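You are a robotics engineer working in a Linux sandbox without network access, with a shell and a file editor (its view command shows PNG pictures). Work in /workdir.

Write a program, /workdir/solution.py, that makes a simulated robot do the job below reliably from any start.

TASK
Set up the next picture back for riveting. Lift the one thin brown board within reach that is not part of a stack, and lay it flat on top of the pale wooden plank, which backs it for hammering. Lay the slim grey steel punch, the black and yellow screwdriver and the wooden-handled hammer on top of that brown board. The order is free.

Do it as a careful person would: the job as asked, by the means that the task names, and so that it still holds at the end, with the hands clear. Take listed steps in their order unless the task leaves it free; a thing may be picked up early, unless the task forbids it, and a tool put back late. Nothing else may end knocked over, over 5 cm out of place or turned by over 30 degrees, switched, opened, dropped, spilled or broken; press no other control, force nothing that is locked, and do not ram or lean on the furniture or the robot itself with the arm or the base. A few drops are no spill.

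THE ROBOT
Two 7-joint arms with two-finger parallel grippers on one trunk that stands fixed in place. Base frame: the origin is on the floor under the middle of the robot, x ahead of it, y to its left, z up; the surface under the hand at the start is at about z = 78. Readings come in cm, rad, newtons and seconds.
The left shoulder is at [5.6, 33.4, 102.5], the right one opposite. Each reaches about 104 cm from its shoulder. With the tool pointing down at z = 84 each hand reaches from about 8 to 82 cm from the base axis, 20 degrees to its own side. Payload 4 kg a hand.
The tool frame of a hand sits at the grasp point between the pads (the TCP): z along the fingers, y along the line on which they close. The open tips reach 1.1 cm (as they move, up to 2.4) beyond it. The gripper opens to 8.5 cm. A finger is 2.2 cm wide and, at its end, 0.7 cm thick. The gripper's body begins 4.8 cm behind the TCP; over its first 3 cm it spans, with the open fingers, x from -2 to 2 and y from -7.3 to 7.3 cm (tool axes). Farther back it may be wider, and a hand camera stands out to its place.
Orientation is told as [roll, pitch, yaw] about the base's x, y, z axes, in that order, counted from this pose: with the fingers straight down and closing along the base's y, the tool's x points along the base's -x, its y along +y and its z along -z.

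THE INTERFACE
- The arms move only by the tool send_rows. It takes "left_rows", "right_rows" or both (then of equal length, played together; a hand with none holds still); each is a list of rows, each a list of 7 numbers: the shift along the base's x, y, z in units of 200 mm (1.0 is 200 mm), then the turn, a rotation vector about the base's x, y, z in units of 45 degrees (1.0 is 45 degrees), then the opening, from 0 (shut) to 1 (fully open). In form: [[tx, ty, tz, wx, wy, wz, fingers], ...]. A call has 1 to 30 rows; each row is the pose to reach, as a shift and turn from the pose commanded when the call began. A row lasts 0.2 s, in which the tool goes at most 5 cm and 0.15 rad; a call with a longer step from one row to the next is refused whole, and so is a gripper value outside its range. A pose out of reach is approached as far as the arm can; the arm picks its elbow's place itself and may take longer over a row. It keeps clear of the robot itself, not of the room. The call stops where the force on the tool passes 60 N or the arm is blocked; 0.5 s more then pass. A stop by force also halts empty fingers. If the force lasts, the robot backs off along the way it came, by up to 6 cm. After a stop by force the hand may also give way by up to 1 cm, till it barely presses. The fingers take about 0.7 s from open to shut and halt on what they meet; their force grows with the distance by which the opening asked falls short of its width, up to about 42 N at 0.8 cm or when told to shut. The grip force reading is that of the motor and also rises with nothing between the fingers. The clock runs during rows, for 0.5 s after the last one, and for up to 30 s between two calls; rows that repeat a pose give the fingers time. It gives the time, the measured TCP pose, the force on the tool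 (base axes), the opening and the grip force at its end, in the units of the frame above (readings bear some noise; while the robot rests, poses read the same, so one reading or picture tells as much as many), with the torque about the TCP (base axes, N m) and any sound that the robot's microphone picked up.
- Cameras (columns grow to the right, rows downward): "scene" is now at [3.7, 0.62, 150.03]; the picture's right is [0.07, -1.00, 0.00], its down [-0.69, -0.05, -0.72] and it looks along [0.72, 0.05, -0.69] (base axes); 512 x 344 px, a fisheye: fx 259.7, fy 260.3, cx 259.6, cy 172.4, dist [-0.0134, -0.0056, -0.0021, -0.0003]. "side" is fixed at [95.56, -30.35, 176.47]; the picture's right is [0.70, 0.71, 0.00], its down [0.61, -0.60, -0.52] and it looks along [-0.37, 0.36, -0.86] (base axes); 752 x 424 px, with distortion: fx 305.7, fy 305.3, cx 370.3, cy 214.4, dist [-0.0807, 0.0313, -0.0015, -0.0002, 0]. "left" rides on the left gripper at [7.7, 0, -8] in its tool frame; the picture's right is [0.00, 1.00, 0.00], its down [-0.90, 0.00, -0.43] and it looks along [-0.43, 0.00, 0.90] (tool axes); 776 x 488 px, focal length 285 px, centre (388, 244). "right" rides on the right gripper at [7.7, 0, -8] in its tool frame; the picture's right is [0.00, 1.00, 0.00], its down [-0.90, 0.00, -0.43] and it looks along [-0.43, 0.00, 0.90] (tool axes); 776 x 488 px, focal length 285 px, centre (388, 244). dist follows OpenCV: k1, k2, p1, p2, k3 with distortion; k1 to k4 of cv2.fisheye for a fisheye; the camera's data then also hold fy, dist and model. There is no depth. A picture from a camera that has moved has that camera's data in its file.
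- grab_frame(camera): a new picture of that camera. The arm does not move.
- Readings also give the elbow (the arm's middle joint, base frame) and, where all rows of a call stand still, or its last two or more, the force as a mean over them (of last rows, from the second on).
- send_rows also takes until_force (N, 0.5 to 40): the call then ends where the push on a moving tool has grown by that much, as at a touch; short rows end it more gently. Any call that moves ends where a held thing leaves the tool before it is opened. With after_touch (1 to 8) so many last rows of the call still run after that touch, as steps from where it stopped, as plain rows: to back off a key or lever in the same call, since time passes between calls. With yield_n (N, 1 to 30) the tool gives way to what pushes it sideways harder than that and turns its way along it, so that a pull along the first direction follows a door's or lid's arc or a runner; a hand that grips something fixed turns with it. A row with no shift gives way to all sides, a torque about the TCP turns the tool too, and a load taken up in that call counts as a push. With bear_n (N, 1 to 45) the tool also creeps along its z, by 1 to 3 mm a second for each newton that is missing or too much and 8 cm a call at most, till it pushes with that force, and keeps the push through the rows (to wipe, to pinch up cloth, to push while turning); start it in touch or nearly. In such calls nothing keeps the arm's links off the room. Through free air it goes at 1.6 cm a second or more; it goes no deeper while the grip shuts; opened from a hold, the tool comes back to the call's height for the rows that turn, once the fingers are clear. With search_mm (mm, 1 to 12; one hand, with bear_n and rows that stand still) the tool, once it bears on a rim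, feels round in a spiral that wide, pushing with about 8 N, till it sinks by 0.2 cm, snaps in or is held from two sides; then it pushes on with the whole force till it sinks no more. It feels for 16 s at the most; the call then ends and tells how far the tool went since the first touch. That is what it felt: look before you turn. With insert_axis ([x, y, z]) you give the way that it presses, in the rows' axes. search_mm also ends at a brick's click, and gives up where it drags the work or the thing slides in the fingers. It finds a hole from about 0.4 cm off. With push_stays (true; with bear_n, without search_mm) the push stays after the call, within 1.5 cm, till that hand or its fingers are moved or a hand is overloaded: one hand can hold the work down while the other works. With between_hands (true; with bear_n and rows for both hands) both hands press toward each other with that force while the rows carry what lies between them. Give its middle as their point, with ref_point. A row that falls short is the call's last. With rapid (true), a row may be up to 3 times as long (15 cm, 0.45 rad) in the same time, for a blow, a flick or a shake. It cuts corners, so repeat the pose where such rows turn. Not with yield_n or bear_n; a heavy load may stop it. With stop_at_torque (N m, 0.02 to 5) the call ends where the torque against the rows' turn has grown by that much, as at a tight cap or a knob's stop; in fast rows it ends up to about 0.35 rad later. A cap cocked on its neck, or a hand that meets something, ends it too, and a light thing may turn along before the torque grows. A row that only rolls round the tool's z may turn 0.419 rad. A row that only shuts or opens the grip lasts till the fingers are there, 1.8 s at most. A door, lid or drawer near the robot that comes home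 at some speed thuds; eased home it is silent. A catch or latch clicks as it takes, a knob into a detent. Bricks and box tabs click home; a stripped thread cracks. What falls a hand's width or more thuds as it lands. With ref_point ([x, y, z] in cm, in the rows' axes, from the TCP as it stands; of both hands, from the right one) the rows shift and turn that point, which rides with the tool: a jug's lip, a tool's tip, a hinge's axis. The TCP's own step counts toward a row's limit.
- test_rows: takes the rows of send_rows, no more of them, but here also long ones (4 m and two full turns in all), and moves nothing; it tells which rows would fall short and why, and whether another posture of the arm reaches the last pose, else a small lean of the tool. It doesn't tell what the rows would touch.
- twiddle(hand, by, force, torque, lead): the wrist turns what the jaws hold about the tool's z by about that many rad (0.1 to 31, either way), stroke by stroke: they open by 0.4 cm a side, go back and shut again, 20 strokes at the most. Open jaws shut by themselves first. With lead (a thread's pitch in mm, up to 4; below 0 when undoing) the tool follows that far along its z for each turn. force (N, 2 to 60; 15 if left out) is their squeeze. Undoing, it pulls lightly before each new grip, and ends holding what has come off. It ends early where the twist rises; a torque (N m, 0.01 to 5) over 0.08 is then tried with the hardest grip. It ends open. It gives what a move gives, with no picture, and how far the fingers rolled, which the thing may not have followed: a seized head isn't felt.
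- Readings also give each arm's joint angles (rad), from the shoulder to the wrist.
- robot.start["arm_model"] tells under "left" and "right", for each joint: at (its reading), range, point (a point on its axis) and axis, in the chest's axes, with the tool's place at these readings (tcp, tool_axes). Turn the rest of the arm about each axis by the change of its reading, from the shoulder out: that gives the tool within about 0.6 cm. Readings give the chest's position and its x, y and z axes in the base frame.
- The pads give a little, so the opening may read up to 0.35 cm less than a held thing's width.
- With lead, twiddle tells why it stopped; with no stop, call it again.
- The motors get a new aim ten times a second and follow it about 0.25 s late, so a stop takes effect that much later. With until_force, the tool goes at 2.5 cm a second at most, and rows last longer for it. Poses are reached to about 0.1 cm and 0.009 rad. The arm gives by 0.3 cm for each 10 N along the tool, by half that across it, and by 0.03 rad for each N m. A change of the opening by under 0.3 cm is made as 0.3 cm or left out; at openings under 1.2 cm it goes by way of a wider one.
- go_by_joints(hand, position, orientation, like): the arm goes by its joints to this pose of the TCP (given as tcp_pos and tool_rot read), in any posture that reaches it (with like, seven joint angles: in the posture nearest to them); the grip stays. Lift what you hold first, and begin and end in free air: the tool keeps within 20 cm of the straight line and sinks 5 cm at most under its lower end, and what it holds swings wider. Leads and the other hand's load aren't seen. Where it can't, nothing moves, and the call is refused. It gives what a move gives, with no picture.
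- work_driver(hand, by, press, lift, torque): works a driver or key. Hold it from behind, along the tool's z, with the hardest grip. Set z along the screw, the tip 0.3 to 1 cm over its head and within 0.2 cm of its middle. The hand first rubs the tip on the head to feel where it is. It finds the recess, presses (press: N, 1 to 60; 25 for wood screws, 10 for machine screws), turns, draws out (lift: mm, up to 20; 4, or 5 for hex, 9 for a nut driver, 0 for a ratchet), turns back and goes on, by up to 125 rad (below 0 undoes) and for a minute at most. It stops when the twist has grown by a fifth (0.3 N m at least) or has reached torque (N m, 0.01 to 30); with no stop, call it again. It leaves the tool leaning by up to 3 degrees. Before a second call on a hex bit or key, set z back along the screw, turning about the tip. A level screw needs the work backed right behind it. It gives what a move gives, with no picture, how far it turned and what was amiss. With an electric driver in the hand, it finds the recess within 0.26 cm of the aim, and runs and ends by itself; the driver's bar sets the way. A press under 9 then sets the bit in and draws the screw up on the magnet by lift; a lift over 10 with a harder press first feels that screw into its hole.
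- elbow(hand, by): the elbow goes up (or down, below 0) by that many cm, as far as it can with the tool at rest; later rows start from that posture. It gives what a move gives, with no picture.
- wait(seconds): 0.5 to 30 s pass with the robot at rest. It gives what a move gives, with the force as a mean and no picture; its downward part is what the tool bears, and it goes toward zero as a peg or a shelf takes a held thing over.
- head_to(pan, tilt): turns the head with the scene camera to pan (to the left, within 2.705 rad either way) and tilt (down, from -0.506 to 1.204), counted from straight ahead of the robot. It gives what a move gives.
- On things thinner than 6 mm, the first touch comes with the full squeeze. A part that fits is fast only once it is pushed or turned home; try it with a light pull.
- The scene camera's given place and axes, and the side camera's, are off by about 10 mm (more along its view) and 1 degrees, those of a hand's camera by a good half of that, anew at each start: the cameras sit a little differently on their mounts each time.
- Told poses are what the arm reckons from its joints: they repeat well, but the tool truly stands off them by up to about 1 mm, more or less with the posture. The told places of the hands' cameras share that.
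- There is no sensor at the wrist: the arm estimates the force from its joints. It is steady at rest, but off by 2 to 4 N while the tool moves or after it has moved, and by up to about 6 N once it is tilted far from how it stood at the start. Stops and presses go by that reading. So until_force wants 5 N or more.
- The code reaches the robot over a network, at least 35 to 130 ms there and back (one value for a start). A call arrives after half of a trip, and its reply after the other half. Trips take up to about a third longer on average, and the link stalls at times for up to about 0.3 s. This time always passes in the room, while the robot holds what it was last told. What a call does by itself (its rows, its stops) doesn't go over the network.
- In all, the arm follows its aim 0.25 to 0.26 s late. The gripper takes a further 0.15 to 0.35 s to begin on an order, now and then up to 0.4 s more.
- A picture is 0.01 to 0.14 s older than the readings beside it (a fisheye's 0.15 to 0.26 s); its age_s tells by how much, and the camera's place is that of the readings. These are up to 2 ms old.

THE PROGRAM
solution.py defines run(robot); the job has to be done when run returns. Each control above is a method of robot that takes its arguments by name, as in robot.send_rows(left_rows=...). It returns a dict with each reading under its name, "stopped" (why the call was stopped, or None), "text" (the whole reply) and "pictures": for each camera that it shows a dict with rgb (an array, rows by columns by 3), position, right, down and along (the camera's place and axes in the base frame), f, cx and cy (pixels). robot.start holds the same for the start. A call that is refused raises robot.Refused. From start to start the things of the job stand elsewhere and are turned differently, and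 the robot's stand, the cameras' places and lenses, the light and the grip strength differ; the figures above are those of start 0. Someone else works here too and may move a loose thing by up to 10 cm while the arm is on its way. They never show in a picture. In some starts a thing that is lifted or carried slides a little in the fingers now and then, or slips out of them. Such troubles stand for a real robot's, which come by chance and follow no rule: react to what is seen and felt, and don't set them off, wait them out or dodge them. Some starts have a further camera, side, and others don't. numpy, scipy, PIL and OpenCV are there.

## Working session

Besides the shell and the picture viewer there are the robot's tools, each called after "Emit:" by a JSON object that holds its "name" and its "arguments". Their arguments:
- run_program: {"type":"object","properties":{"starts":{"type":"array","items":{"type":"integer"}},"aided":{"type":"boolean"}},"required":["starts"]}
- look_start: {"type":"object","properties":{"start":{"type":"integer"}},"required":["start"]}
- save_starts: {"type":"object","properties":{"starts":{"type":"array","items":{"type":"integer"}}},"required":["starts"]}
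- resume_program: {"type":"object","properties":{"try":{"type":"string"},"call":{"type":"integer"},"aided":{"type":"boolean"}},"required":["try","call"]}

Start 0 reads:
time_s: 0.0
left_tcp_pos: [28.15, 59.98, 106.82]
left_tool_rot: [0.0, 0.0, 0.0]
left_wrist_force: [0.0, 0.0, 0.0]
left_torque: [0.0, 0.0, 0.0]
left_grip_width: 8.52
left_finger_force: 0.1
left_joint angles: [-0.853, 0.098, 0.038, 1.682, -0.003, 1.361, -2.25]
left_elbow: [8.31, 36.51, 144.39]
right_tcp_pos: [44.45, -11.86, 105.0]
right_tool_rot: [0.0, -0.002, 0.0]
right_wrist_force: [0.0, 0.0, 0.0]
right_torque: [0.0, 0.0, 0.0]
right_grip_width: 8.52
right_finger_force: 0.1
right_joint angles: [0.091, 0.379, -0.602, 1.447, 0.215, 1.381, 2.44]
right_elbow: [21.2, -32.3, 141.7]
chest position: [0.01, -0.01, 102.48]
chest axes: [[1.0, -0.0002, 0.0], [0.0002, 1.0, 0.0], [0.0, 0.0, 1.0]]
head pan, tilt: [0.068, 0.763]
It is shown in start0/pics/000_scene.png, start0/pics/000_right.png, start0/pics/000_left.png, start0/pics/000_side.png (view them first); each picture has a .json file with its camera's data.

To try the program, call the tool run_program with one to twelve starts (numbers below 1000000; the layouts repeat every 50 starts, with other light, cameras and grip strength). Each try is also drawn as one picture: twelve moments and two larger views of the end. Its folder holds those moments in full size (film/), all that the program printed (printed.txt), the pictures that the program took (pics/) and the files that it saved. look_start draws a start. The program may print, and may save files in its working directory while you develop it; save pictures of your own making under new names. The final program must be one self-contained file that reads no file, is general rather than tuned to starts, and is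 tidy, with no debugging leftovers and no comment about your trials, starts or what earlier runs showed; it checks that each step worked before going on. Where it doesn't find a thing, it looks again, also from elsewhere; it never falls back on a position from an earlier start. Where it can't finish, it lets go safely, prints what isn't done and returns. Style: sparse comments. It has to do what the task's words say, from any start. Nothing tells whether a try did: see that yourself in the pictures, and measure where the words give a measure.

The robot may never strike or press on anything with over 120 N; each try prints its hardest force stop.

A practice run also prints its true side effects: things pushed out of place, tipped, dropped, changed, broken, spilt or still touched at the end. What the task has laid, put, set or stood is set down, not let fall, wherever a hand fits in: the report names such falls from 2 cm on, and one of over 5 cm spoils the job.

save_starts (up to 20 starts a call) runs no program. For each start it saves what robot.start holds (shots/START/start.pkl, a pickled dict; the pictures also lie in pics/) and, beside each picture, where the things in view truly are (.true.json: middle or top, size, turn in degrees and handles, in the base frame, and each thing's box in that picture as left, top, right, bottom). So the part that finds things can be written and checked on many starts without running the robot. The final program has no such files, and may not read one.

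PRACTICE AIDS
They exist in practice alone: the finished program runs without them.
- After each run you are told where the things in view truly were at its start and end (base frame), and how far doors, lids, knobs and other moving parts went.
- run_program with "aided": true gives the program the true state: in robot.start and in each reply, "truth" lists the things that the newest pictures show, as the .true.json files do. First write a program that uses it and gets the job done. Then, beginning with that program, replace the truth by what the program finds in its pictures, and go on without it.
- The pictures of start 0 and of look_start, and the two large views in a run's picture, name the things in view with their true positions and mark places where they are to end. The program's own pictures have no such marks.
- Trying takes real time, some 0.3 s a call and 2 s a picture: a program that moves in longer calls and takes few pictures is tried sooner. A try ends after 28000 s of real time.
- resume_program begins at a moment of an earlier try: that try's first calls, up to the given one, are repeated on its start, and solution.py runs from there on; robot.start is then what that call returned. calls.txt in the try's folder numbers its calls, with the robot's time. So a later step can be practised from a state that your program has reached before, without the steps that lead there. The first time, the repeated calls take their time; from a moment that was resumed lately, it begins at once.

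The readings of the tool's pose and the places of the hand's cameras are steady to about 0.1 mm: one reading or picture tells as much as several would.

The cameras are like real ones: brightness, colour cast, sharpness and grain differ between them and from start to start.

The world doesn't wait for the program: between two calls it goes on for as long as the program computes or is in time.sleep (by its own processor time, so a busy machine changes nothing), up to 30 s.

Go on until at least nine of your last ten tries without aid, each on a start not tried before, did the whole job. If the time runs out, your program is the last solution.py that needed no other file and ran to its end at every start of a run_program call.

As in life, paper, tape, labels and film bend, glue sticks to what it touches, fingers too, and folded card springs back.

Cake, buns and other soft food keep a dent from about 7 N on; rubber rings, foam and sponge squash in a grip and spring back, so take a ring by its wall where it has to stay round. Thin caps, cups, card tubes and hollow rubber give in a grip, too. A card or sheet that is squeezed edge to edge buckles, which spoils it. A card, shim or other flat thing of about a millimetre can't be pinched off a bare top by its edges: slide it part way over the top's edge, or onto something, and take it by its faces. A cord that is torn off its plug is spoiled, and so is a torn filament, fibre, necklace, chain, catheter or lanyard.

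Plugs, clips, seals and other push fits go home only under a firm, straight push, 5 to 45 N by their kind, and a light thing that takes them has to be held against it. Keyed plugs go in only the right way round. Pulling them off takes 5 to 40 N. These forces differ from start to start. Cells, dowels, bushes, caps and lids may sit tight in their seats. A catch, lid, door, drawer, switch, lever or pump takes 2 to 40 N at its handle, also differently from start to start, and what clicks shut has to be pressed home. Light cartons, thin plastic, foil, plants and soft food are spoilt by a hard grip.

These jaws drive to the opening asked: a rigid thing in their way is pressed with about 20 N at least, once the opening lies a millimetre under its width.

```bash
cd /workdir; ls -laR . | head -50; cat start0/pics/*.json; nproc; python3 -c "import cv2, scipy, numpy; print(cv2.__version__, scipy.__version__, numpy.__version__)"; pip list 2>/dev/null
```

```text
.:
total 16
drwxr-xr-x  4 agent agent 4096 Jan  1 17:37 .
drwxr-xr-x 22 root  root  4096 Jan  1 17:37 ..
drwxr-xr-x  2 agent agent 4096 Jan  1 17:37 pics
drwxr-xr-x  3 agent agent 4096 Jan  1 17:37 start0

./pics:
total 8
drwxr-xr-x 2 agent agent 4096 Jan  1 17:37 .
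drwxr-xr-x 4 agent agent 4096 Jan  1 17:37 ..

./start0:
total 12
drwxr-xr-x 3 agent agent 4096 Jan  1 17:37 .
drwxr-xr-x 4 agent agent 4096 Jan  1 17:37 ..
drwxr-xr-x 2 agent agent 4096 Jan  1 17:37 pics

./start0/pics:
total 1900
drwxr-xr-x 2 agent agent   4096 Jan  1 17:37 .
drwxr-xr-x 3 agent agent   4096 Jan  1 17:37 ..
-rw-r--r-- 1 agent agent    191 Jan  1  1970 000_left.json
-rw-r--r-- 1 agent agent 537972 Jan  1  1970 000_left.png
-rw-r--r-- 1 agent agent    194 Jan  1  1970 000_right.json
-rw-r--r-- 1 agent agent 602531 Jan  1  1970 000_right.png
-rw-r--r-- 1 agent agent    272 Jan  1  1970 000_scene.json
-rw-r--r-- 1 agent agent 265927 Jan  1  1970 000_scene.png
-rw-r--r-- 1 agent agent    276 Jan  1  1970 000_side.json
-rw-r--r-- 1 agent agent 506128 Jan  1  1970 000_side.png
{"position": [20.55, 59.85, 114.69], "right": [-0.0012, 1.0, -0.0023], "down": [0.903, 0.002, 0.4296], "along": [0.4296, -0.0016, -0.903], "f": 285.0, "cx": 388.0, "cy": 244.0, "age_s": 0.02}{"position": [36.64, -11.8, 113.05], "right": [0.0001, 1.0, -0.0012], "down": [0.9022, 0.0005, 0.4312], "along": [0.4312, -0.0011, -0.9022], "f": 285.0, "cx": 388.0, "cy": 244.0, "age_s": 0.028}{"position": [3.7, 0.62, 150.03], "right": [0.0669, -0.9978, 0.0], "down": [-0.6898, -0.0463, -0.7225], "along": [0.7209, 0.0484, -0.6913], "f": 259.7, "cx": 259.6, "cy": 172.4, "fy": 260.3, "dist": [-0.0134, -0.0056, -0.0021, -0.0003], "model": "fisheye", "age_s": 0.184}{"position": [95.56, -30.35, 176.47], "right": [0.7017, 0.7125, 0.0], "down": [0.6105, -0.6012, -0.5157], "along": [-0.3675, 0.3618, -0.8568], "f": 305.7, "cx": 370.3, "cy": 214.4, "fy": 305.3, "dist": [-0.0807, 0.0313, -0.0015, -0.0002, 0], "model": "radial", "age_s": 0.041}2
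4.12.0 1.16.1 2.3.5
```

View /workdir/start0/pics/000_scene.png

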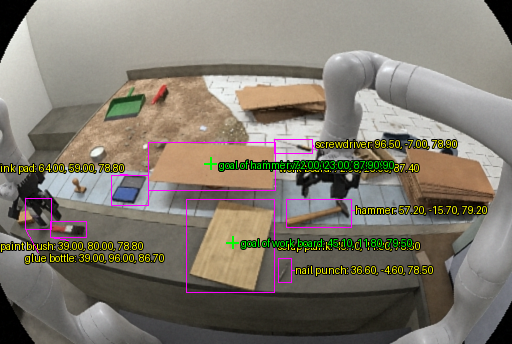

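View /workdir/start0/pics/000_right.png

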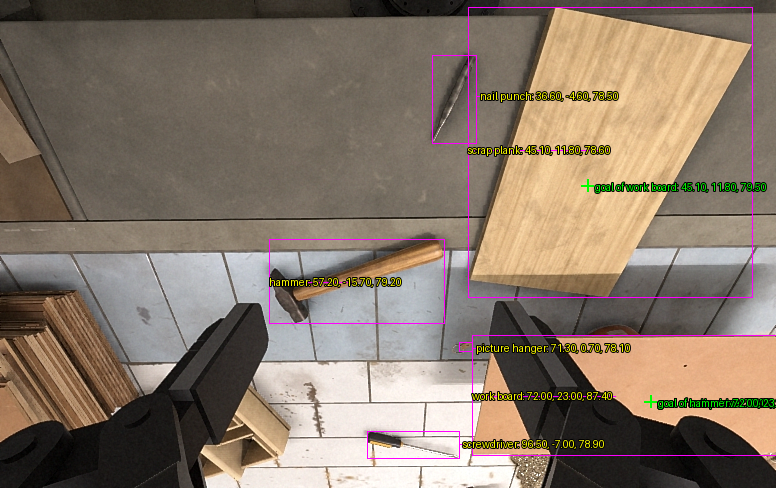

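View /workdir/start0/pics/000_left.png

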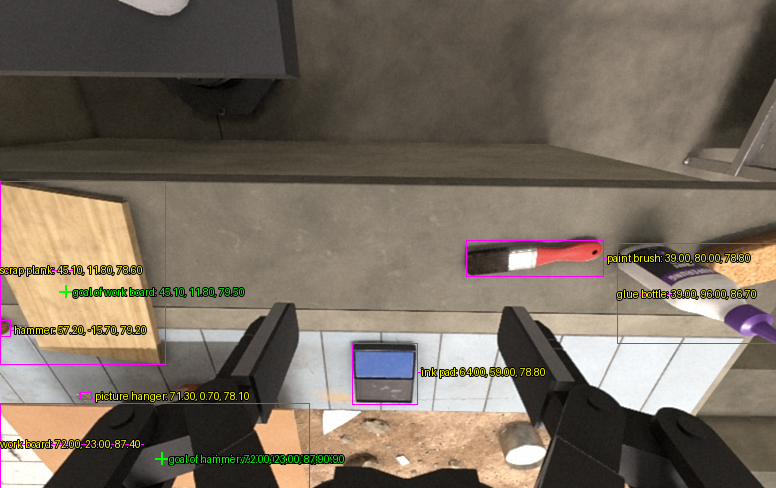

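View /workdir/start0/pics/000_side.png

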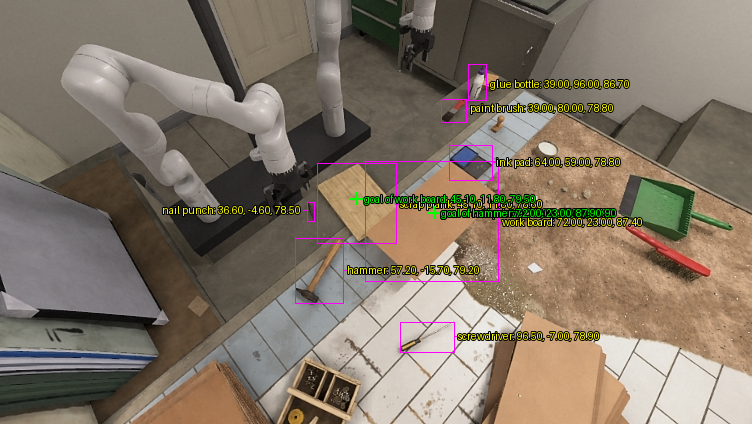

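Emit:
{"name": "save_starts", "arguments": {"starts": [0,1,2,3,4,5,6,7,8,9,10,11,12,13,14,15,16,17,18,19]}}

```text
shots/0: start.pkl, pics/000_scene.true.json, pics/000_right.true.json, pics/000_left.true.json, pics/000_side.true.json
shots/1: start.pkl, pics/000_scene.true.json, pics/000_right.true.json, pics/000_left.true.json, pics/000_side.true.json
shots/2: start.pkl, pics/000_scene.true.json, pics/000_right.true.json, pics/000_left.true.json, pics/000_side.true.json
shots/3: start.pkl, pics/000_scene.true.json, pics/000_right.true.json, pics/000_left.true.json, pics/000_side.true.json
shots/4: start.pkl, pics/000_scene.true.json, pics/000_right.true.json, pics/000_left.true.json, pics/000_side.true.json
shots/5: start.pkl, pics/000_scene.true.json, pics/000_right.true.json, pics/000_left.true.json, pics/000_side.true.json
shots/6: start.pkl, pics/000_scene.true.json, pics/000_right.true.json, pics/000_left.true.json, pics/000_side.true.json
shots/7: start.pkl, pics/000_scene.true.json, pics/000_right.true.json, pics/000_left.true.json, pics/000_side.true.json
shots/8: start.pkl, pics/000_scene.true.json, pics/000_right.true.json, pics/000_left.true.json, pics/000_side.true.json
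shots/9: start.pkl, pics/000_scene.true.json, pics/000_right.true.json, pics/000_left.true.json, pics/000_side.true.json
shots/10: start.pkl, pics/000_scene.true.json, pics/000_right.true.json, pics/000_left.true.json, pics/000_side.true.json
shots/11: start.pkl, pics/000_scene.true.json, pics/000_right.true.json, pics/000_left.true.json, pics/000_side.true.json
shots/12: start.pkl, pics/000_scene.true.json, pics/000_right.true.json, pics/000_left.true.json, pics/000_side.true.json
shots/13: start.pkl, pics/000_scene.true.json, pics/000_right.true.json, pics/000_left.true.json, pics/000_side.true.json
shots/14: start.pkl, pics/000_scene.true.json, pics/000_right.true.json, pics/000_left.true.json, pics/000_side.true.json
shots/15: start.pkl, pics/000_scene.true.json, pics/000_right.true.json, pics/000_left.true.json, pics/000_side.true.json
shots/16: start.pkl, pics/000_scene.true.json, pics/000_right.true.json, pics/000_left.true.json, pics/000_side.true.json
shots/17: start.pkl, pics/000_scene.true.json, pics/000_right.true.json, pics/000_left.true.json, pics/000_side.true.json
shots/18: start.pkl, pics/000_scene.true.json, pics/000_right.true.json, pics/000_left.true.json, pics/000_side.true.json
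shots/19: start.pkl, pics/000_scene.true.json, pics/000_right.true.json, pics/000_left.true.json, pics/000_side.true.json
```

```bash
cd /workdir; ls shots/0 shots/0/pics; for f in shots/0/pics/*.true.json; do echo $f; cat $f; echo; done; python3 -c "
import pickle
d=pickle.load(open('shots/0/start.pkl','rb'))
for k,v in d.items():
    if k=='pictures':
        for c,p in v.items(): print(c,{a:(b.shape if a=='rgb' else b) for a,b in p.items()})
    else: print(k,repr(v))
"
```

```text
shots/0:
pics
start.pkl

shots/0/pics:
000_left.json
000_left.png
000_left.true.json
000_right.json
000_right.png
000_right.true.json
000_scene.json
000_scene.png
000_scene.true.json
000_side.json
000_side.png
000_side.true.json
shots/0/pics/000_left.true.json
{"time_s": 0.0, "things": [{"name": "work board", "centre": [72.0, 23.0, 87.4], "size": [45.0, 22.2, 0.3], "yaw": -90.0, "tilt": 0, "foot_top_z": [87.3, 87.6], "box": [0, 403, 309, 488]}, {"name": "scrap plank", "centre": [45.1, 11.8, 78.6], "size": [30.0, 20.0, 1.2], "yaw": -9.0, "tilt": 0, "foot_top_z": [78.0, 79.2], "box": [0, 181, 165, 364]}, {"name": "nail punch", "centre": [36.6, -4.6, 78.5], "size": [9.0, 0.9, 0.9], "yaw": -24.0, "tilt": 6, "foot_top_z": [78.0, 79.0]}, {"name": "screwdriver", "centre": [96.5, -7.0, 78.9], "size": [18.8, 1.7, 1.7], "yaw": 71.0, "tilt": 1, "foot_top_z": [77.9, 79.9], "handles": [[94.4, -13.0, 78.8]]}, {"name": "hammer", "centre": [57.2, -15.7, 79.2], "size": [23.4, 8.4, 2.4], "yaw": 109.0, "tilt": 2, "foot_top_z": [77.8, 80.5], "handles": [[55.8, -11.4, 79.1]], "box": [0, 320, 10, 336]}, {"name": "paint brush", "centre": [39.0, 80.0, 78.8], "size": [18.5, 3.5, 1.7], "yaw": -82.0, "tilt": 0, "foot_top_z": [78.0, 79.7], "handles": [[38.3, 85.4, 78.8]], "box": [466, 240, 603, 276]}, {"name": "picture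 hanger", "centre": [71.3, 0.7, 78.1], "size": [1.1, 1.8, 0.3], "yaw": -150.0, "tilt": 0, "foot_top_z": [78.0, 78.3], "box": [80, 392, 91, 399]}, {"name": "glue bottle", "centre": [39.0, 96.0, 86.7], "size": [6.6, 4.2, 17.5], "yaw": -80.0, "tilt": 0, "foot_top_z": [78.0, 95.5], "box": [617, 243, 776, 343]}, {"name": "ink pad", "centre": [64.0, 59.0, 78.8], "size": [11.0, 14.4, 1.6], "yaw": -90.0, "tilt": 0, "foot_top_z": [78.0, 79.6], "box": [352, 343, 417, 404]}]}
shots/0/pics/000_right.true.json
{"time_s": 0.0, "things": [{"name": "work board", "centre": [72.0, 23.0, 87.4], "size": [45.0, 22.2, 0.3], "yaw": -90.0, "tilt": 0, "foot_top_z": [87.3, 87.6], "box": [472, 335, 776, 455]}, {"name": "scrap plank", "centre": [45.1, 11.8, 78.6], "size": [30.0, 20.0, 1.2], "yaw": -9.0, "tilt": 0, "foot_top_z": [78.0, 79.2], "box": [468, 7, 752, 297]}, {"name": "nail punch", "centre": [36.6, -4.6, 78.5], "size": [9.0, 0.9, 0.9], "yaw": -24.0, "tilt": 6, "foot_top_z": [78.0, 79.0], "box": [432, 55, 476, 143]}, {"name": "screwdriver", "centre": [96.5, -7.0, 78.9], "size": [18.8, 1.7, 1.7], "yaw": 71.0, "tilt": 1, "foot_top_z": [77.9, 79.9], "handles": [[94.4, -13.0, 78.8]], "box": [367, 431, 459, 458]}, {"name": "hammer", "centre": [57.2, -15.7, 79.2], "size": [23.4, 8.4, 2.4], "yaw": 109.0, "tilt": 2, "foot_top_z": [77.8, 80.5], "handles": [[55.8, -11.4, 79.1]], "box": [269, 239, 444, 323]}, {"name": "paint brush", "centre": [39.0, 80.0, 78.8], "size": [18.5, 3.5, 1.7], "yaw": -82.0, "tilt": 0, "foot_top_z": [78.0, 79.7], "handles": [[38.3, 85.4, 78.8]]}, {"name": "picture hanger", "centre": [71.3, 0.7, 78.1], "size": [1.1, 1.8, 0.3], "yaw": -150.0, "tilt": 0, "foot_top_z": [78.0, 78.3], "box": [459, 342, 472, 351]}, {"name": "glue bottle", "centre": [39.0, 96.0, 86.7], "size": [6.6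, 4.2, 17.5], "yaw": -80.0, "tilt": 0, "foot_top_z": [78.0, 95.5]}, {"name": "ink pad", "centre": [64.0, 59.0, 78.8], "size": [11.0, 14.4, 1.6], "yaw": -90.0, "tilt": 0, "foot_top_z": [78.0, 79.6]}]}
shots/0/pics/000_scene.true.json
{"time_s": 0.0, "things": [{"name": "work board", "centre": [72.0, 23.0, 87.4], "size": [45.0, 22.2, 0.3], "yaw": -90.0, "tilt": 0, "foot_top_z": [87.3, 87.6], "box": [148, 142, 275, 190]}, {"name": "scrap plank", "centre": [45.1, 11.8, 78.6], "size": [30.0, 20.0, 1.2], "yaw": -9.0, "tilt": 0, "foot_top_z": [78.0, 79.2], "box": [186, 199, 274, 292]}, {"name": "nail punch", "centre": [36.6, -4.6, 78.5], "size": [9.0, 0.9, 0.9], "yaw": -24.0, "tilt": 6, "foot_top_z": [78.0, 79.0], "box": [278, 258, 291, 282]}, {"name": "screwdriver", "centre": [96.5, -7.0, 78.9], "size": [18.8, 1.7, 1.7], "yaw": 71.0, "tilt": 1, "foot_top_z": [77.9, 79.9], "handles": [[94.4, -13.0, 78.8]], "box": [274, 139, 312, 153]}, {"name": "hammer", "centre": [57.2, -15.7, 79.2], "size": [23.4, 8.4, 2.4], "yaw": 109.0, "tilt": 2, "foot_top_z": [77.8, 80.5], "handles": [[55.8, -11.4, 79.1]], "box": [286, 199, 351, 227]}, {"name": "paint brush", "centre": [39.0, 80.0, 78.8], "size": [18.5, 3.5, 1.7], "yaw": -82.0, "tilt": 0, "foot_top_z": [78.0, 79.7], "handles": [[38.3, 85.4, 78.8]], "box": [50, 221, 86, 237]}, {"name": "picture hanger", "centre": [71.3, 0.7, 78.1], "size": [1.1, 1.8, 0.3], "yaw": -150.0, "tilt": 0, "foot_top_z": [78.0, 78.3]}, {"name": "glue bottle", "centre": [39.0, 96.0, 86.7], "size": [6.6, 4.2, 17.5], "yaw": -80.0, "tilt": 0, "foot_top_z": [78.0, 95.5], "box": [25, 198, 51, 229]}, {"name": "ink pad", "centre": [64.0, 59.0, 78.8], "size": [11.0, 14.4, 1.6], "yaw": -90.0, "tilt": 0, "foot_top_z": [78.0, 79.6], "box": [111, 175, 148, 205]}]}
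shots/0/pics/000_side.true.json
{"time_s": 0.0, "things": [{"name": "work board", "centre": [72.0, 23.0, 87.4], "size": [45.0, 22.2, 0.3], "yaw": -90.0, "tilt": 0, "foot_top_z": [87.3, 87.6], "box": [365, 161, 498, 281]}, {"name": "scrap plank", "centre": [45.1, 11.8, 78.6], "size": [30.0, 20.0, 1.2], "yaw": -9.0, "tilt": 0, "foot_top_z": [78.0, 79.2], "box": [317, 163, 396, 243]}, {"name": "nail punch", "centre": [36.6, -4.6, 78.5], "size": [9.0, 0.9, 0.9], "yaw": -24.0, "tilt": 6, "foot_top_z": [78.0, 79.0], "box": [307, 202, 314, 221]}, {"name": "screwdriver", "centre": [96.5, -7.0, 78.9], "size": [18.8, 1.7, 1.7], "yaw": 71.0, "tilt": 1, "foot_top_z": [77.9, 79.9], "handles": [[94.4, -13.0, 78.8]], "box": [400, 322, 454, 352]}, {"name": "hammer", "centre": [57.2, -15.7, 79.2], "size": [23.4, 8.4, 2.4], "yaw": 109.0, "tilt": 2, "foot_top_z": [77.8, 80.5], "handles": [[55.8, -11.4, 79.1]], "box": [295, 238, 343, 303]}, {"name": "paint brush", "centre": [39.0, 80.0, 78.8], "size": [18.5, 3.5, 1.7], "yaw": -82.0, "tilt": 0, "foot_top_z": [78.0, 79.7], "handles": [[38.3, 85.4, 78.8]], "box": [441, 99, 466, 122]}, {"name": "picture hanger", "centre": [71.3, 0.7, 78.1], "size": [1.1, 1.8, 0.3], "yaw": -150.0, "tilt": 0, "foot_top_z": [78.0, 78.3]}, {"name": "glue bottle", "centre": [39.0, 96.0, 86.7], "size": [6.6, 4.2, 17.5], "yaw": -80.0, "tilt": 0, "foot_top_z": [78.0, 95.5], "box": [468, 64, 486, 100]}, {"name": "ink pad", "centre": [64.0, 59.0, 78.8], "size": [11.0, 14.4, 1.6], "yaw": -90.0, "tilt": 0, "foot_top_z": [78.0, 79.6], "box": [449, 145, 492, 180]}]}
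stopped None
text 'time_s: 0.0\nleft_tcp_pos: [28.15, 59.98, 106.82]\nleft_tool_rot: [0.0, 0.0, 0.0]\nleft_wrist_force: [0.0, 0.0, 0.0]\nleft_torque: [0.0, 0.0, 0.0]\nleft_grip_width: 8.52\nleft_finger_force: 0.1\nleft_joint angles: [-0.853, 0.098, 0.038, 1.682, -0.003, 1.361, -2.25]\nleft_elbow: [8.31, 36.51, 144.39]\nright_tcp_pos: [44.45, -11.86, 105.0]\nright_tool_rot: [0.0, -0.002, 0.0]\nright_wrist_force: [0.0, 0.0, 0.0]\nright_torque: [0.0, 0.0, 0.0]\nright_grip_width: 8.52\nright_finger_force: 0.1\nright_joint angles: [0.091, 0.379, -0.602, 1.447, 0.215, 1.381, 2.44]\nright_elbow: [21.2, -32.3, 141.7]\nchest position: [0.01, -0.01, 102.48]\nchest axes: [[1.0, -0.0002, 0.0], [0.0002, 1.0, 0.0], [0.0, 0.0, 1.0]]\nhead pan, tilt: [0.068, 0.763]'
time_s 0.0
left_tcp_pos [28.15, 59.98, 106.82]
left_tool_rot [0.0, 0.0, 0.0]
left_wrist_force [0.0, 0.0, 0.0]
left_torque [0.0, 0.0, 0.0]
left_grip_width 8.52
left_finger_force 0.1
left_joint angles [-0.853, 0.098, 0.038, 1.682, -0.003, 1.361, -2.25]
left_elbow [8.31, 36.51, 144.39]
right_tcp_pos [44.45, -11.86, 105.0]
right_tool_rot [0.0, -0.002, 0.0]
right_wrist_force [0.0, 0.0, 0.0]
right_torque [0.0, 0.0, 0.0]
right_grip_width 8.52
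right_finger_force 0.1
right_joint angles [0.091, 0.379, -0.602, 1.447, 0.215, 1.381, 2.44]
right_elbow [21.2, -32.3, 141.7]
chest position [0.01, -0.01, 102.48]
chest axes [[1.0, -0.0002, 0.0], [0.0002, 1.0, 0.0], [0.0, 0.0, 1.0]]
head pan, tilt [0.068, 0.763]
scene {'position': array([  3.7 ,   0.62, 150.03]), 'right': array([ 0.0669, -0.9978,  0.    ]), 'down': array([-0.6898, -0.0463, -0.7225]), 'along': array([ 0.7209,  0.0484, -0.6913]), 'f': 259.7, 'cx': 259.6, 'cy': 172.4, 'fy': 260.3, 'dist': array([-0.0134, -0.0056, -0.0021, -0.0003]), 'model': 'fisheye', 'age_s': 0.184, 'rgb': (344, 512, 3)}
right {'position': array([ 36.64, -11.8 , 113.05]), 'right': array([ 1.0e-04,  1.0e+00, -1.2e-03]), 'down': array([9.022e-01, 5.000e-04, 4.312e-01]), 'along': array([ 0.4312, -0.0011, -0.9022]), 'f': 285.0, 'cx': 388.0, 'cy': 244.0, 'age_s': 0.028, 'rgb': (488, 776, 3)}
left {'position': array([ 20.55,  59.85, 114.69]), 'right': array([-0.0012,  1.    , -0.0023]), 'down': array([0.903 , 0.002 , 0.4296]), 'along': array([ 0.4296, -0.0016, -0.903 ]), 'f': 285.0, 'cx': 388.0, 'cy': 244.0, 'age_s': 0.02, 'rgb': (488, 776, 3)}
side {'position': array([ 95.56, -30.35, 176.47]), 'right': array([0.7017, 0.7125, 0.    ]), 'down': array([ 0.6105, -0.6012, -0.5157]), 'along': array([-0.3675,  0.3618, -0.8568]), 'f': 305.7, 'cx': 370.3, 'cy': 214.4, 'fy': 305.3, 'dist': array([-0.0807,  0.0313, -0.0015, -0.0002,  0.    ]), 'model': 'radial', 'age_s': 0.041, 'rgb': (424, 752, 3)}
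arm_model {'left': {'at': [-0.85277, 0.09844, 0.0391, 1.6832, -0.00384, 1.36118, -2.24955], 'range': [[-3.05433, 3.05433], [-2.19911, 2.19911], [-3.05433, 3.05433], [0.03491, 2.53073], [-3.05433, 3.05433], [-2.04204, 2.04204], [-3.05433, 3.05433]], 'point': [[6.0, 33.0, -12.84], [5.6, 33.35, 0.0], [6.47, 35.33, 20.94], [8.33, 36.48, 41.87], [21.62, 51.95, 37.51], [28.13, 60.01, 35.29], [28.13, 59.98, 18.55]], 'axis': [[0.0, 0.0, -1.0], [-0.7531, 0.658, 0.0], [0.0646, 0.0739, 0.9952], [-0.7781, 0.6281, 0.0038], [0.6136, 0.7614, -0.2091], [-0.7786, 0.6275, 0.0001], [-0.0007, -0.0008, -1.0]], 'slides': [False, False, False, False, False, False, False], 'tcp': [28.12, 59.97, 4.34], 'tool_axes': [[-1.0, -0.0005, 0.0007], [-0.0005, 1.0, -0.0008], [-0.0007, -0.0008, -1.0]]}, 'right': {'at': [0.09041, 0.37856, -0.60284, 1.44758, 0.2152, 1.38056, 2.44067], 'range': [[-3.05433, 3.05433], [-2.19911, 2.19911], [-3.05433, 3.05433], [0.03491, 2.53073], [-3.05433, 3.05433], [-2.04204, 2.04204], [-3.05433, 3.05433]], 'point': [[6.0, -33.0, -12.84], [6.05, -33.54, 0.0], [13.85, -33.47, 19.55], [21.21, -32.27, 39.23], [36.48, -18.59, 35.45], [44.42, -11.87, 33.46], [44.43, -11.84, 16.72]], 'axis': [[0.0, 0.0, 1.0], [-0.0902, 0.9959, 0.0], [-0.368, -0.0333, -0.9292], [-0.599, 0.7728, 0.2095], [-0.751, -0.633, 0.1878], [-0.6445, 0.7646, -0.0002], [-0.0011, -0.0006, 1.0]], 'slides': [False, False, False, False, False, False, False], 'tcp': [44.45, -11.84, 2.51], 'tool_axes': [[-1.0, 0.0005, -0.0011], [0.0005, 1.0, 0.0006], [0.0011, 0.0006, -1.0]]}}
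```

Emit:
{"name": "save_starts", "arguments": {"starts": [20,21,22,23,24,25,26,27,28,29,30,31,32,33,34,35,36,37,38,39]}}

```text
shots/20: start.pkl, pics/000_scene.true.json, pics/000_right.true.json, pics/000_left.true.json, pics/000_side.true.json
shots/21: start.pkl, pics/000_scene.true.json, pics/000_right.true.json, pics/000_left.true.json, pics/000_side.true.json
shots/22: start.pkl, pics/000_scene.true.json, pics/000_right.true.json, pics/000_left.true.json, pics/000_side.true.json
shots/23: start.pkl, pics/000_scene.true.json, pics/000_right.true.json, pics/000_left.true.json, pics/000_side.true.json
shots/24: start.pkl, pics/000_scene.true.json, pics/000_right.true.json, pics/000_left.true.json, pics/000_side.true.json
shots/25: start.pkl, pics/000_scene.true.json, pics/000_right.true.json, pics/000_left.true.json, pics/000_side.true.json
shots/26: start.pkl, pics/000_scene.true.json, pics/000_right.true.json, pics/000_left.true.json, pics/000_side.true.json
shots/27: start.pkl, pics/000_scene.true.json, pics/000_right.true.json, pics/000_left.true.json, pics/000_side.true.json
shots/28: start.pkl, pics/000_scene.true.json, pics/000_right.true.json, pics/000_left.true.json, pics/000_side.true.json
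shots/29: start.pkl, pics/000_scene.true.json, pics/000_right.true.json, pics/000_left.true.json, pics/000_side.true.json
shots/30: start.pkl, pics/000_scene.true.json, pics/000_right.true.json, pics/000_left.true.json, pics/000_side.true.json
shots/31: start.pkl, pics/000_scene.true.json, pics/000_right.true.json, pics/000_left.true.json, pics/000_side.true.json
shots/32: start.pkl, pics/000_scene.true.json, pics/000_right.true.json, pics/000_left.true.json, pics/000_side.true.json
shots/33: start.pkl, pics/000_scene.true.json, pics/000_right.true.json, pics/000_left.true.json, pics/000_side.true.json
shots/34: start.pkl, pics/000_scene.true.json, pics/000_right.true.json, pics/000_left.true.json, pics/000_side.true.json
shots/35: start.pkl, pics/000_scene.true.json, pics/000_right.true.json, pics/000_left.true.json, pics/000_side.true.json
shots/36: start.pkl, pics/000_scene.true.json, pics/000_right.true.json, pics/000_left.true.json, pics/000_side.true.json
shots/37: start.pkl, pics/000_scene.true.json, pics/000_right.true.json, pics/000_left.true.json, pics/000_side.true.json
shots/38: start.pkl, pics/000_scene.true.json, pics/000_right.true.json, pics/000_left.true.json, pics/000_side.true.json
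shots/39: start.pkl, pics/000_scene.true.json, pics/000_right.true.json, pics/000_left.true.json, pics/000_side.true.json
```

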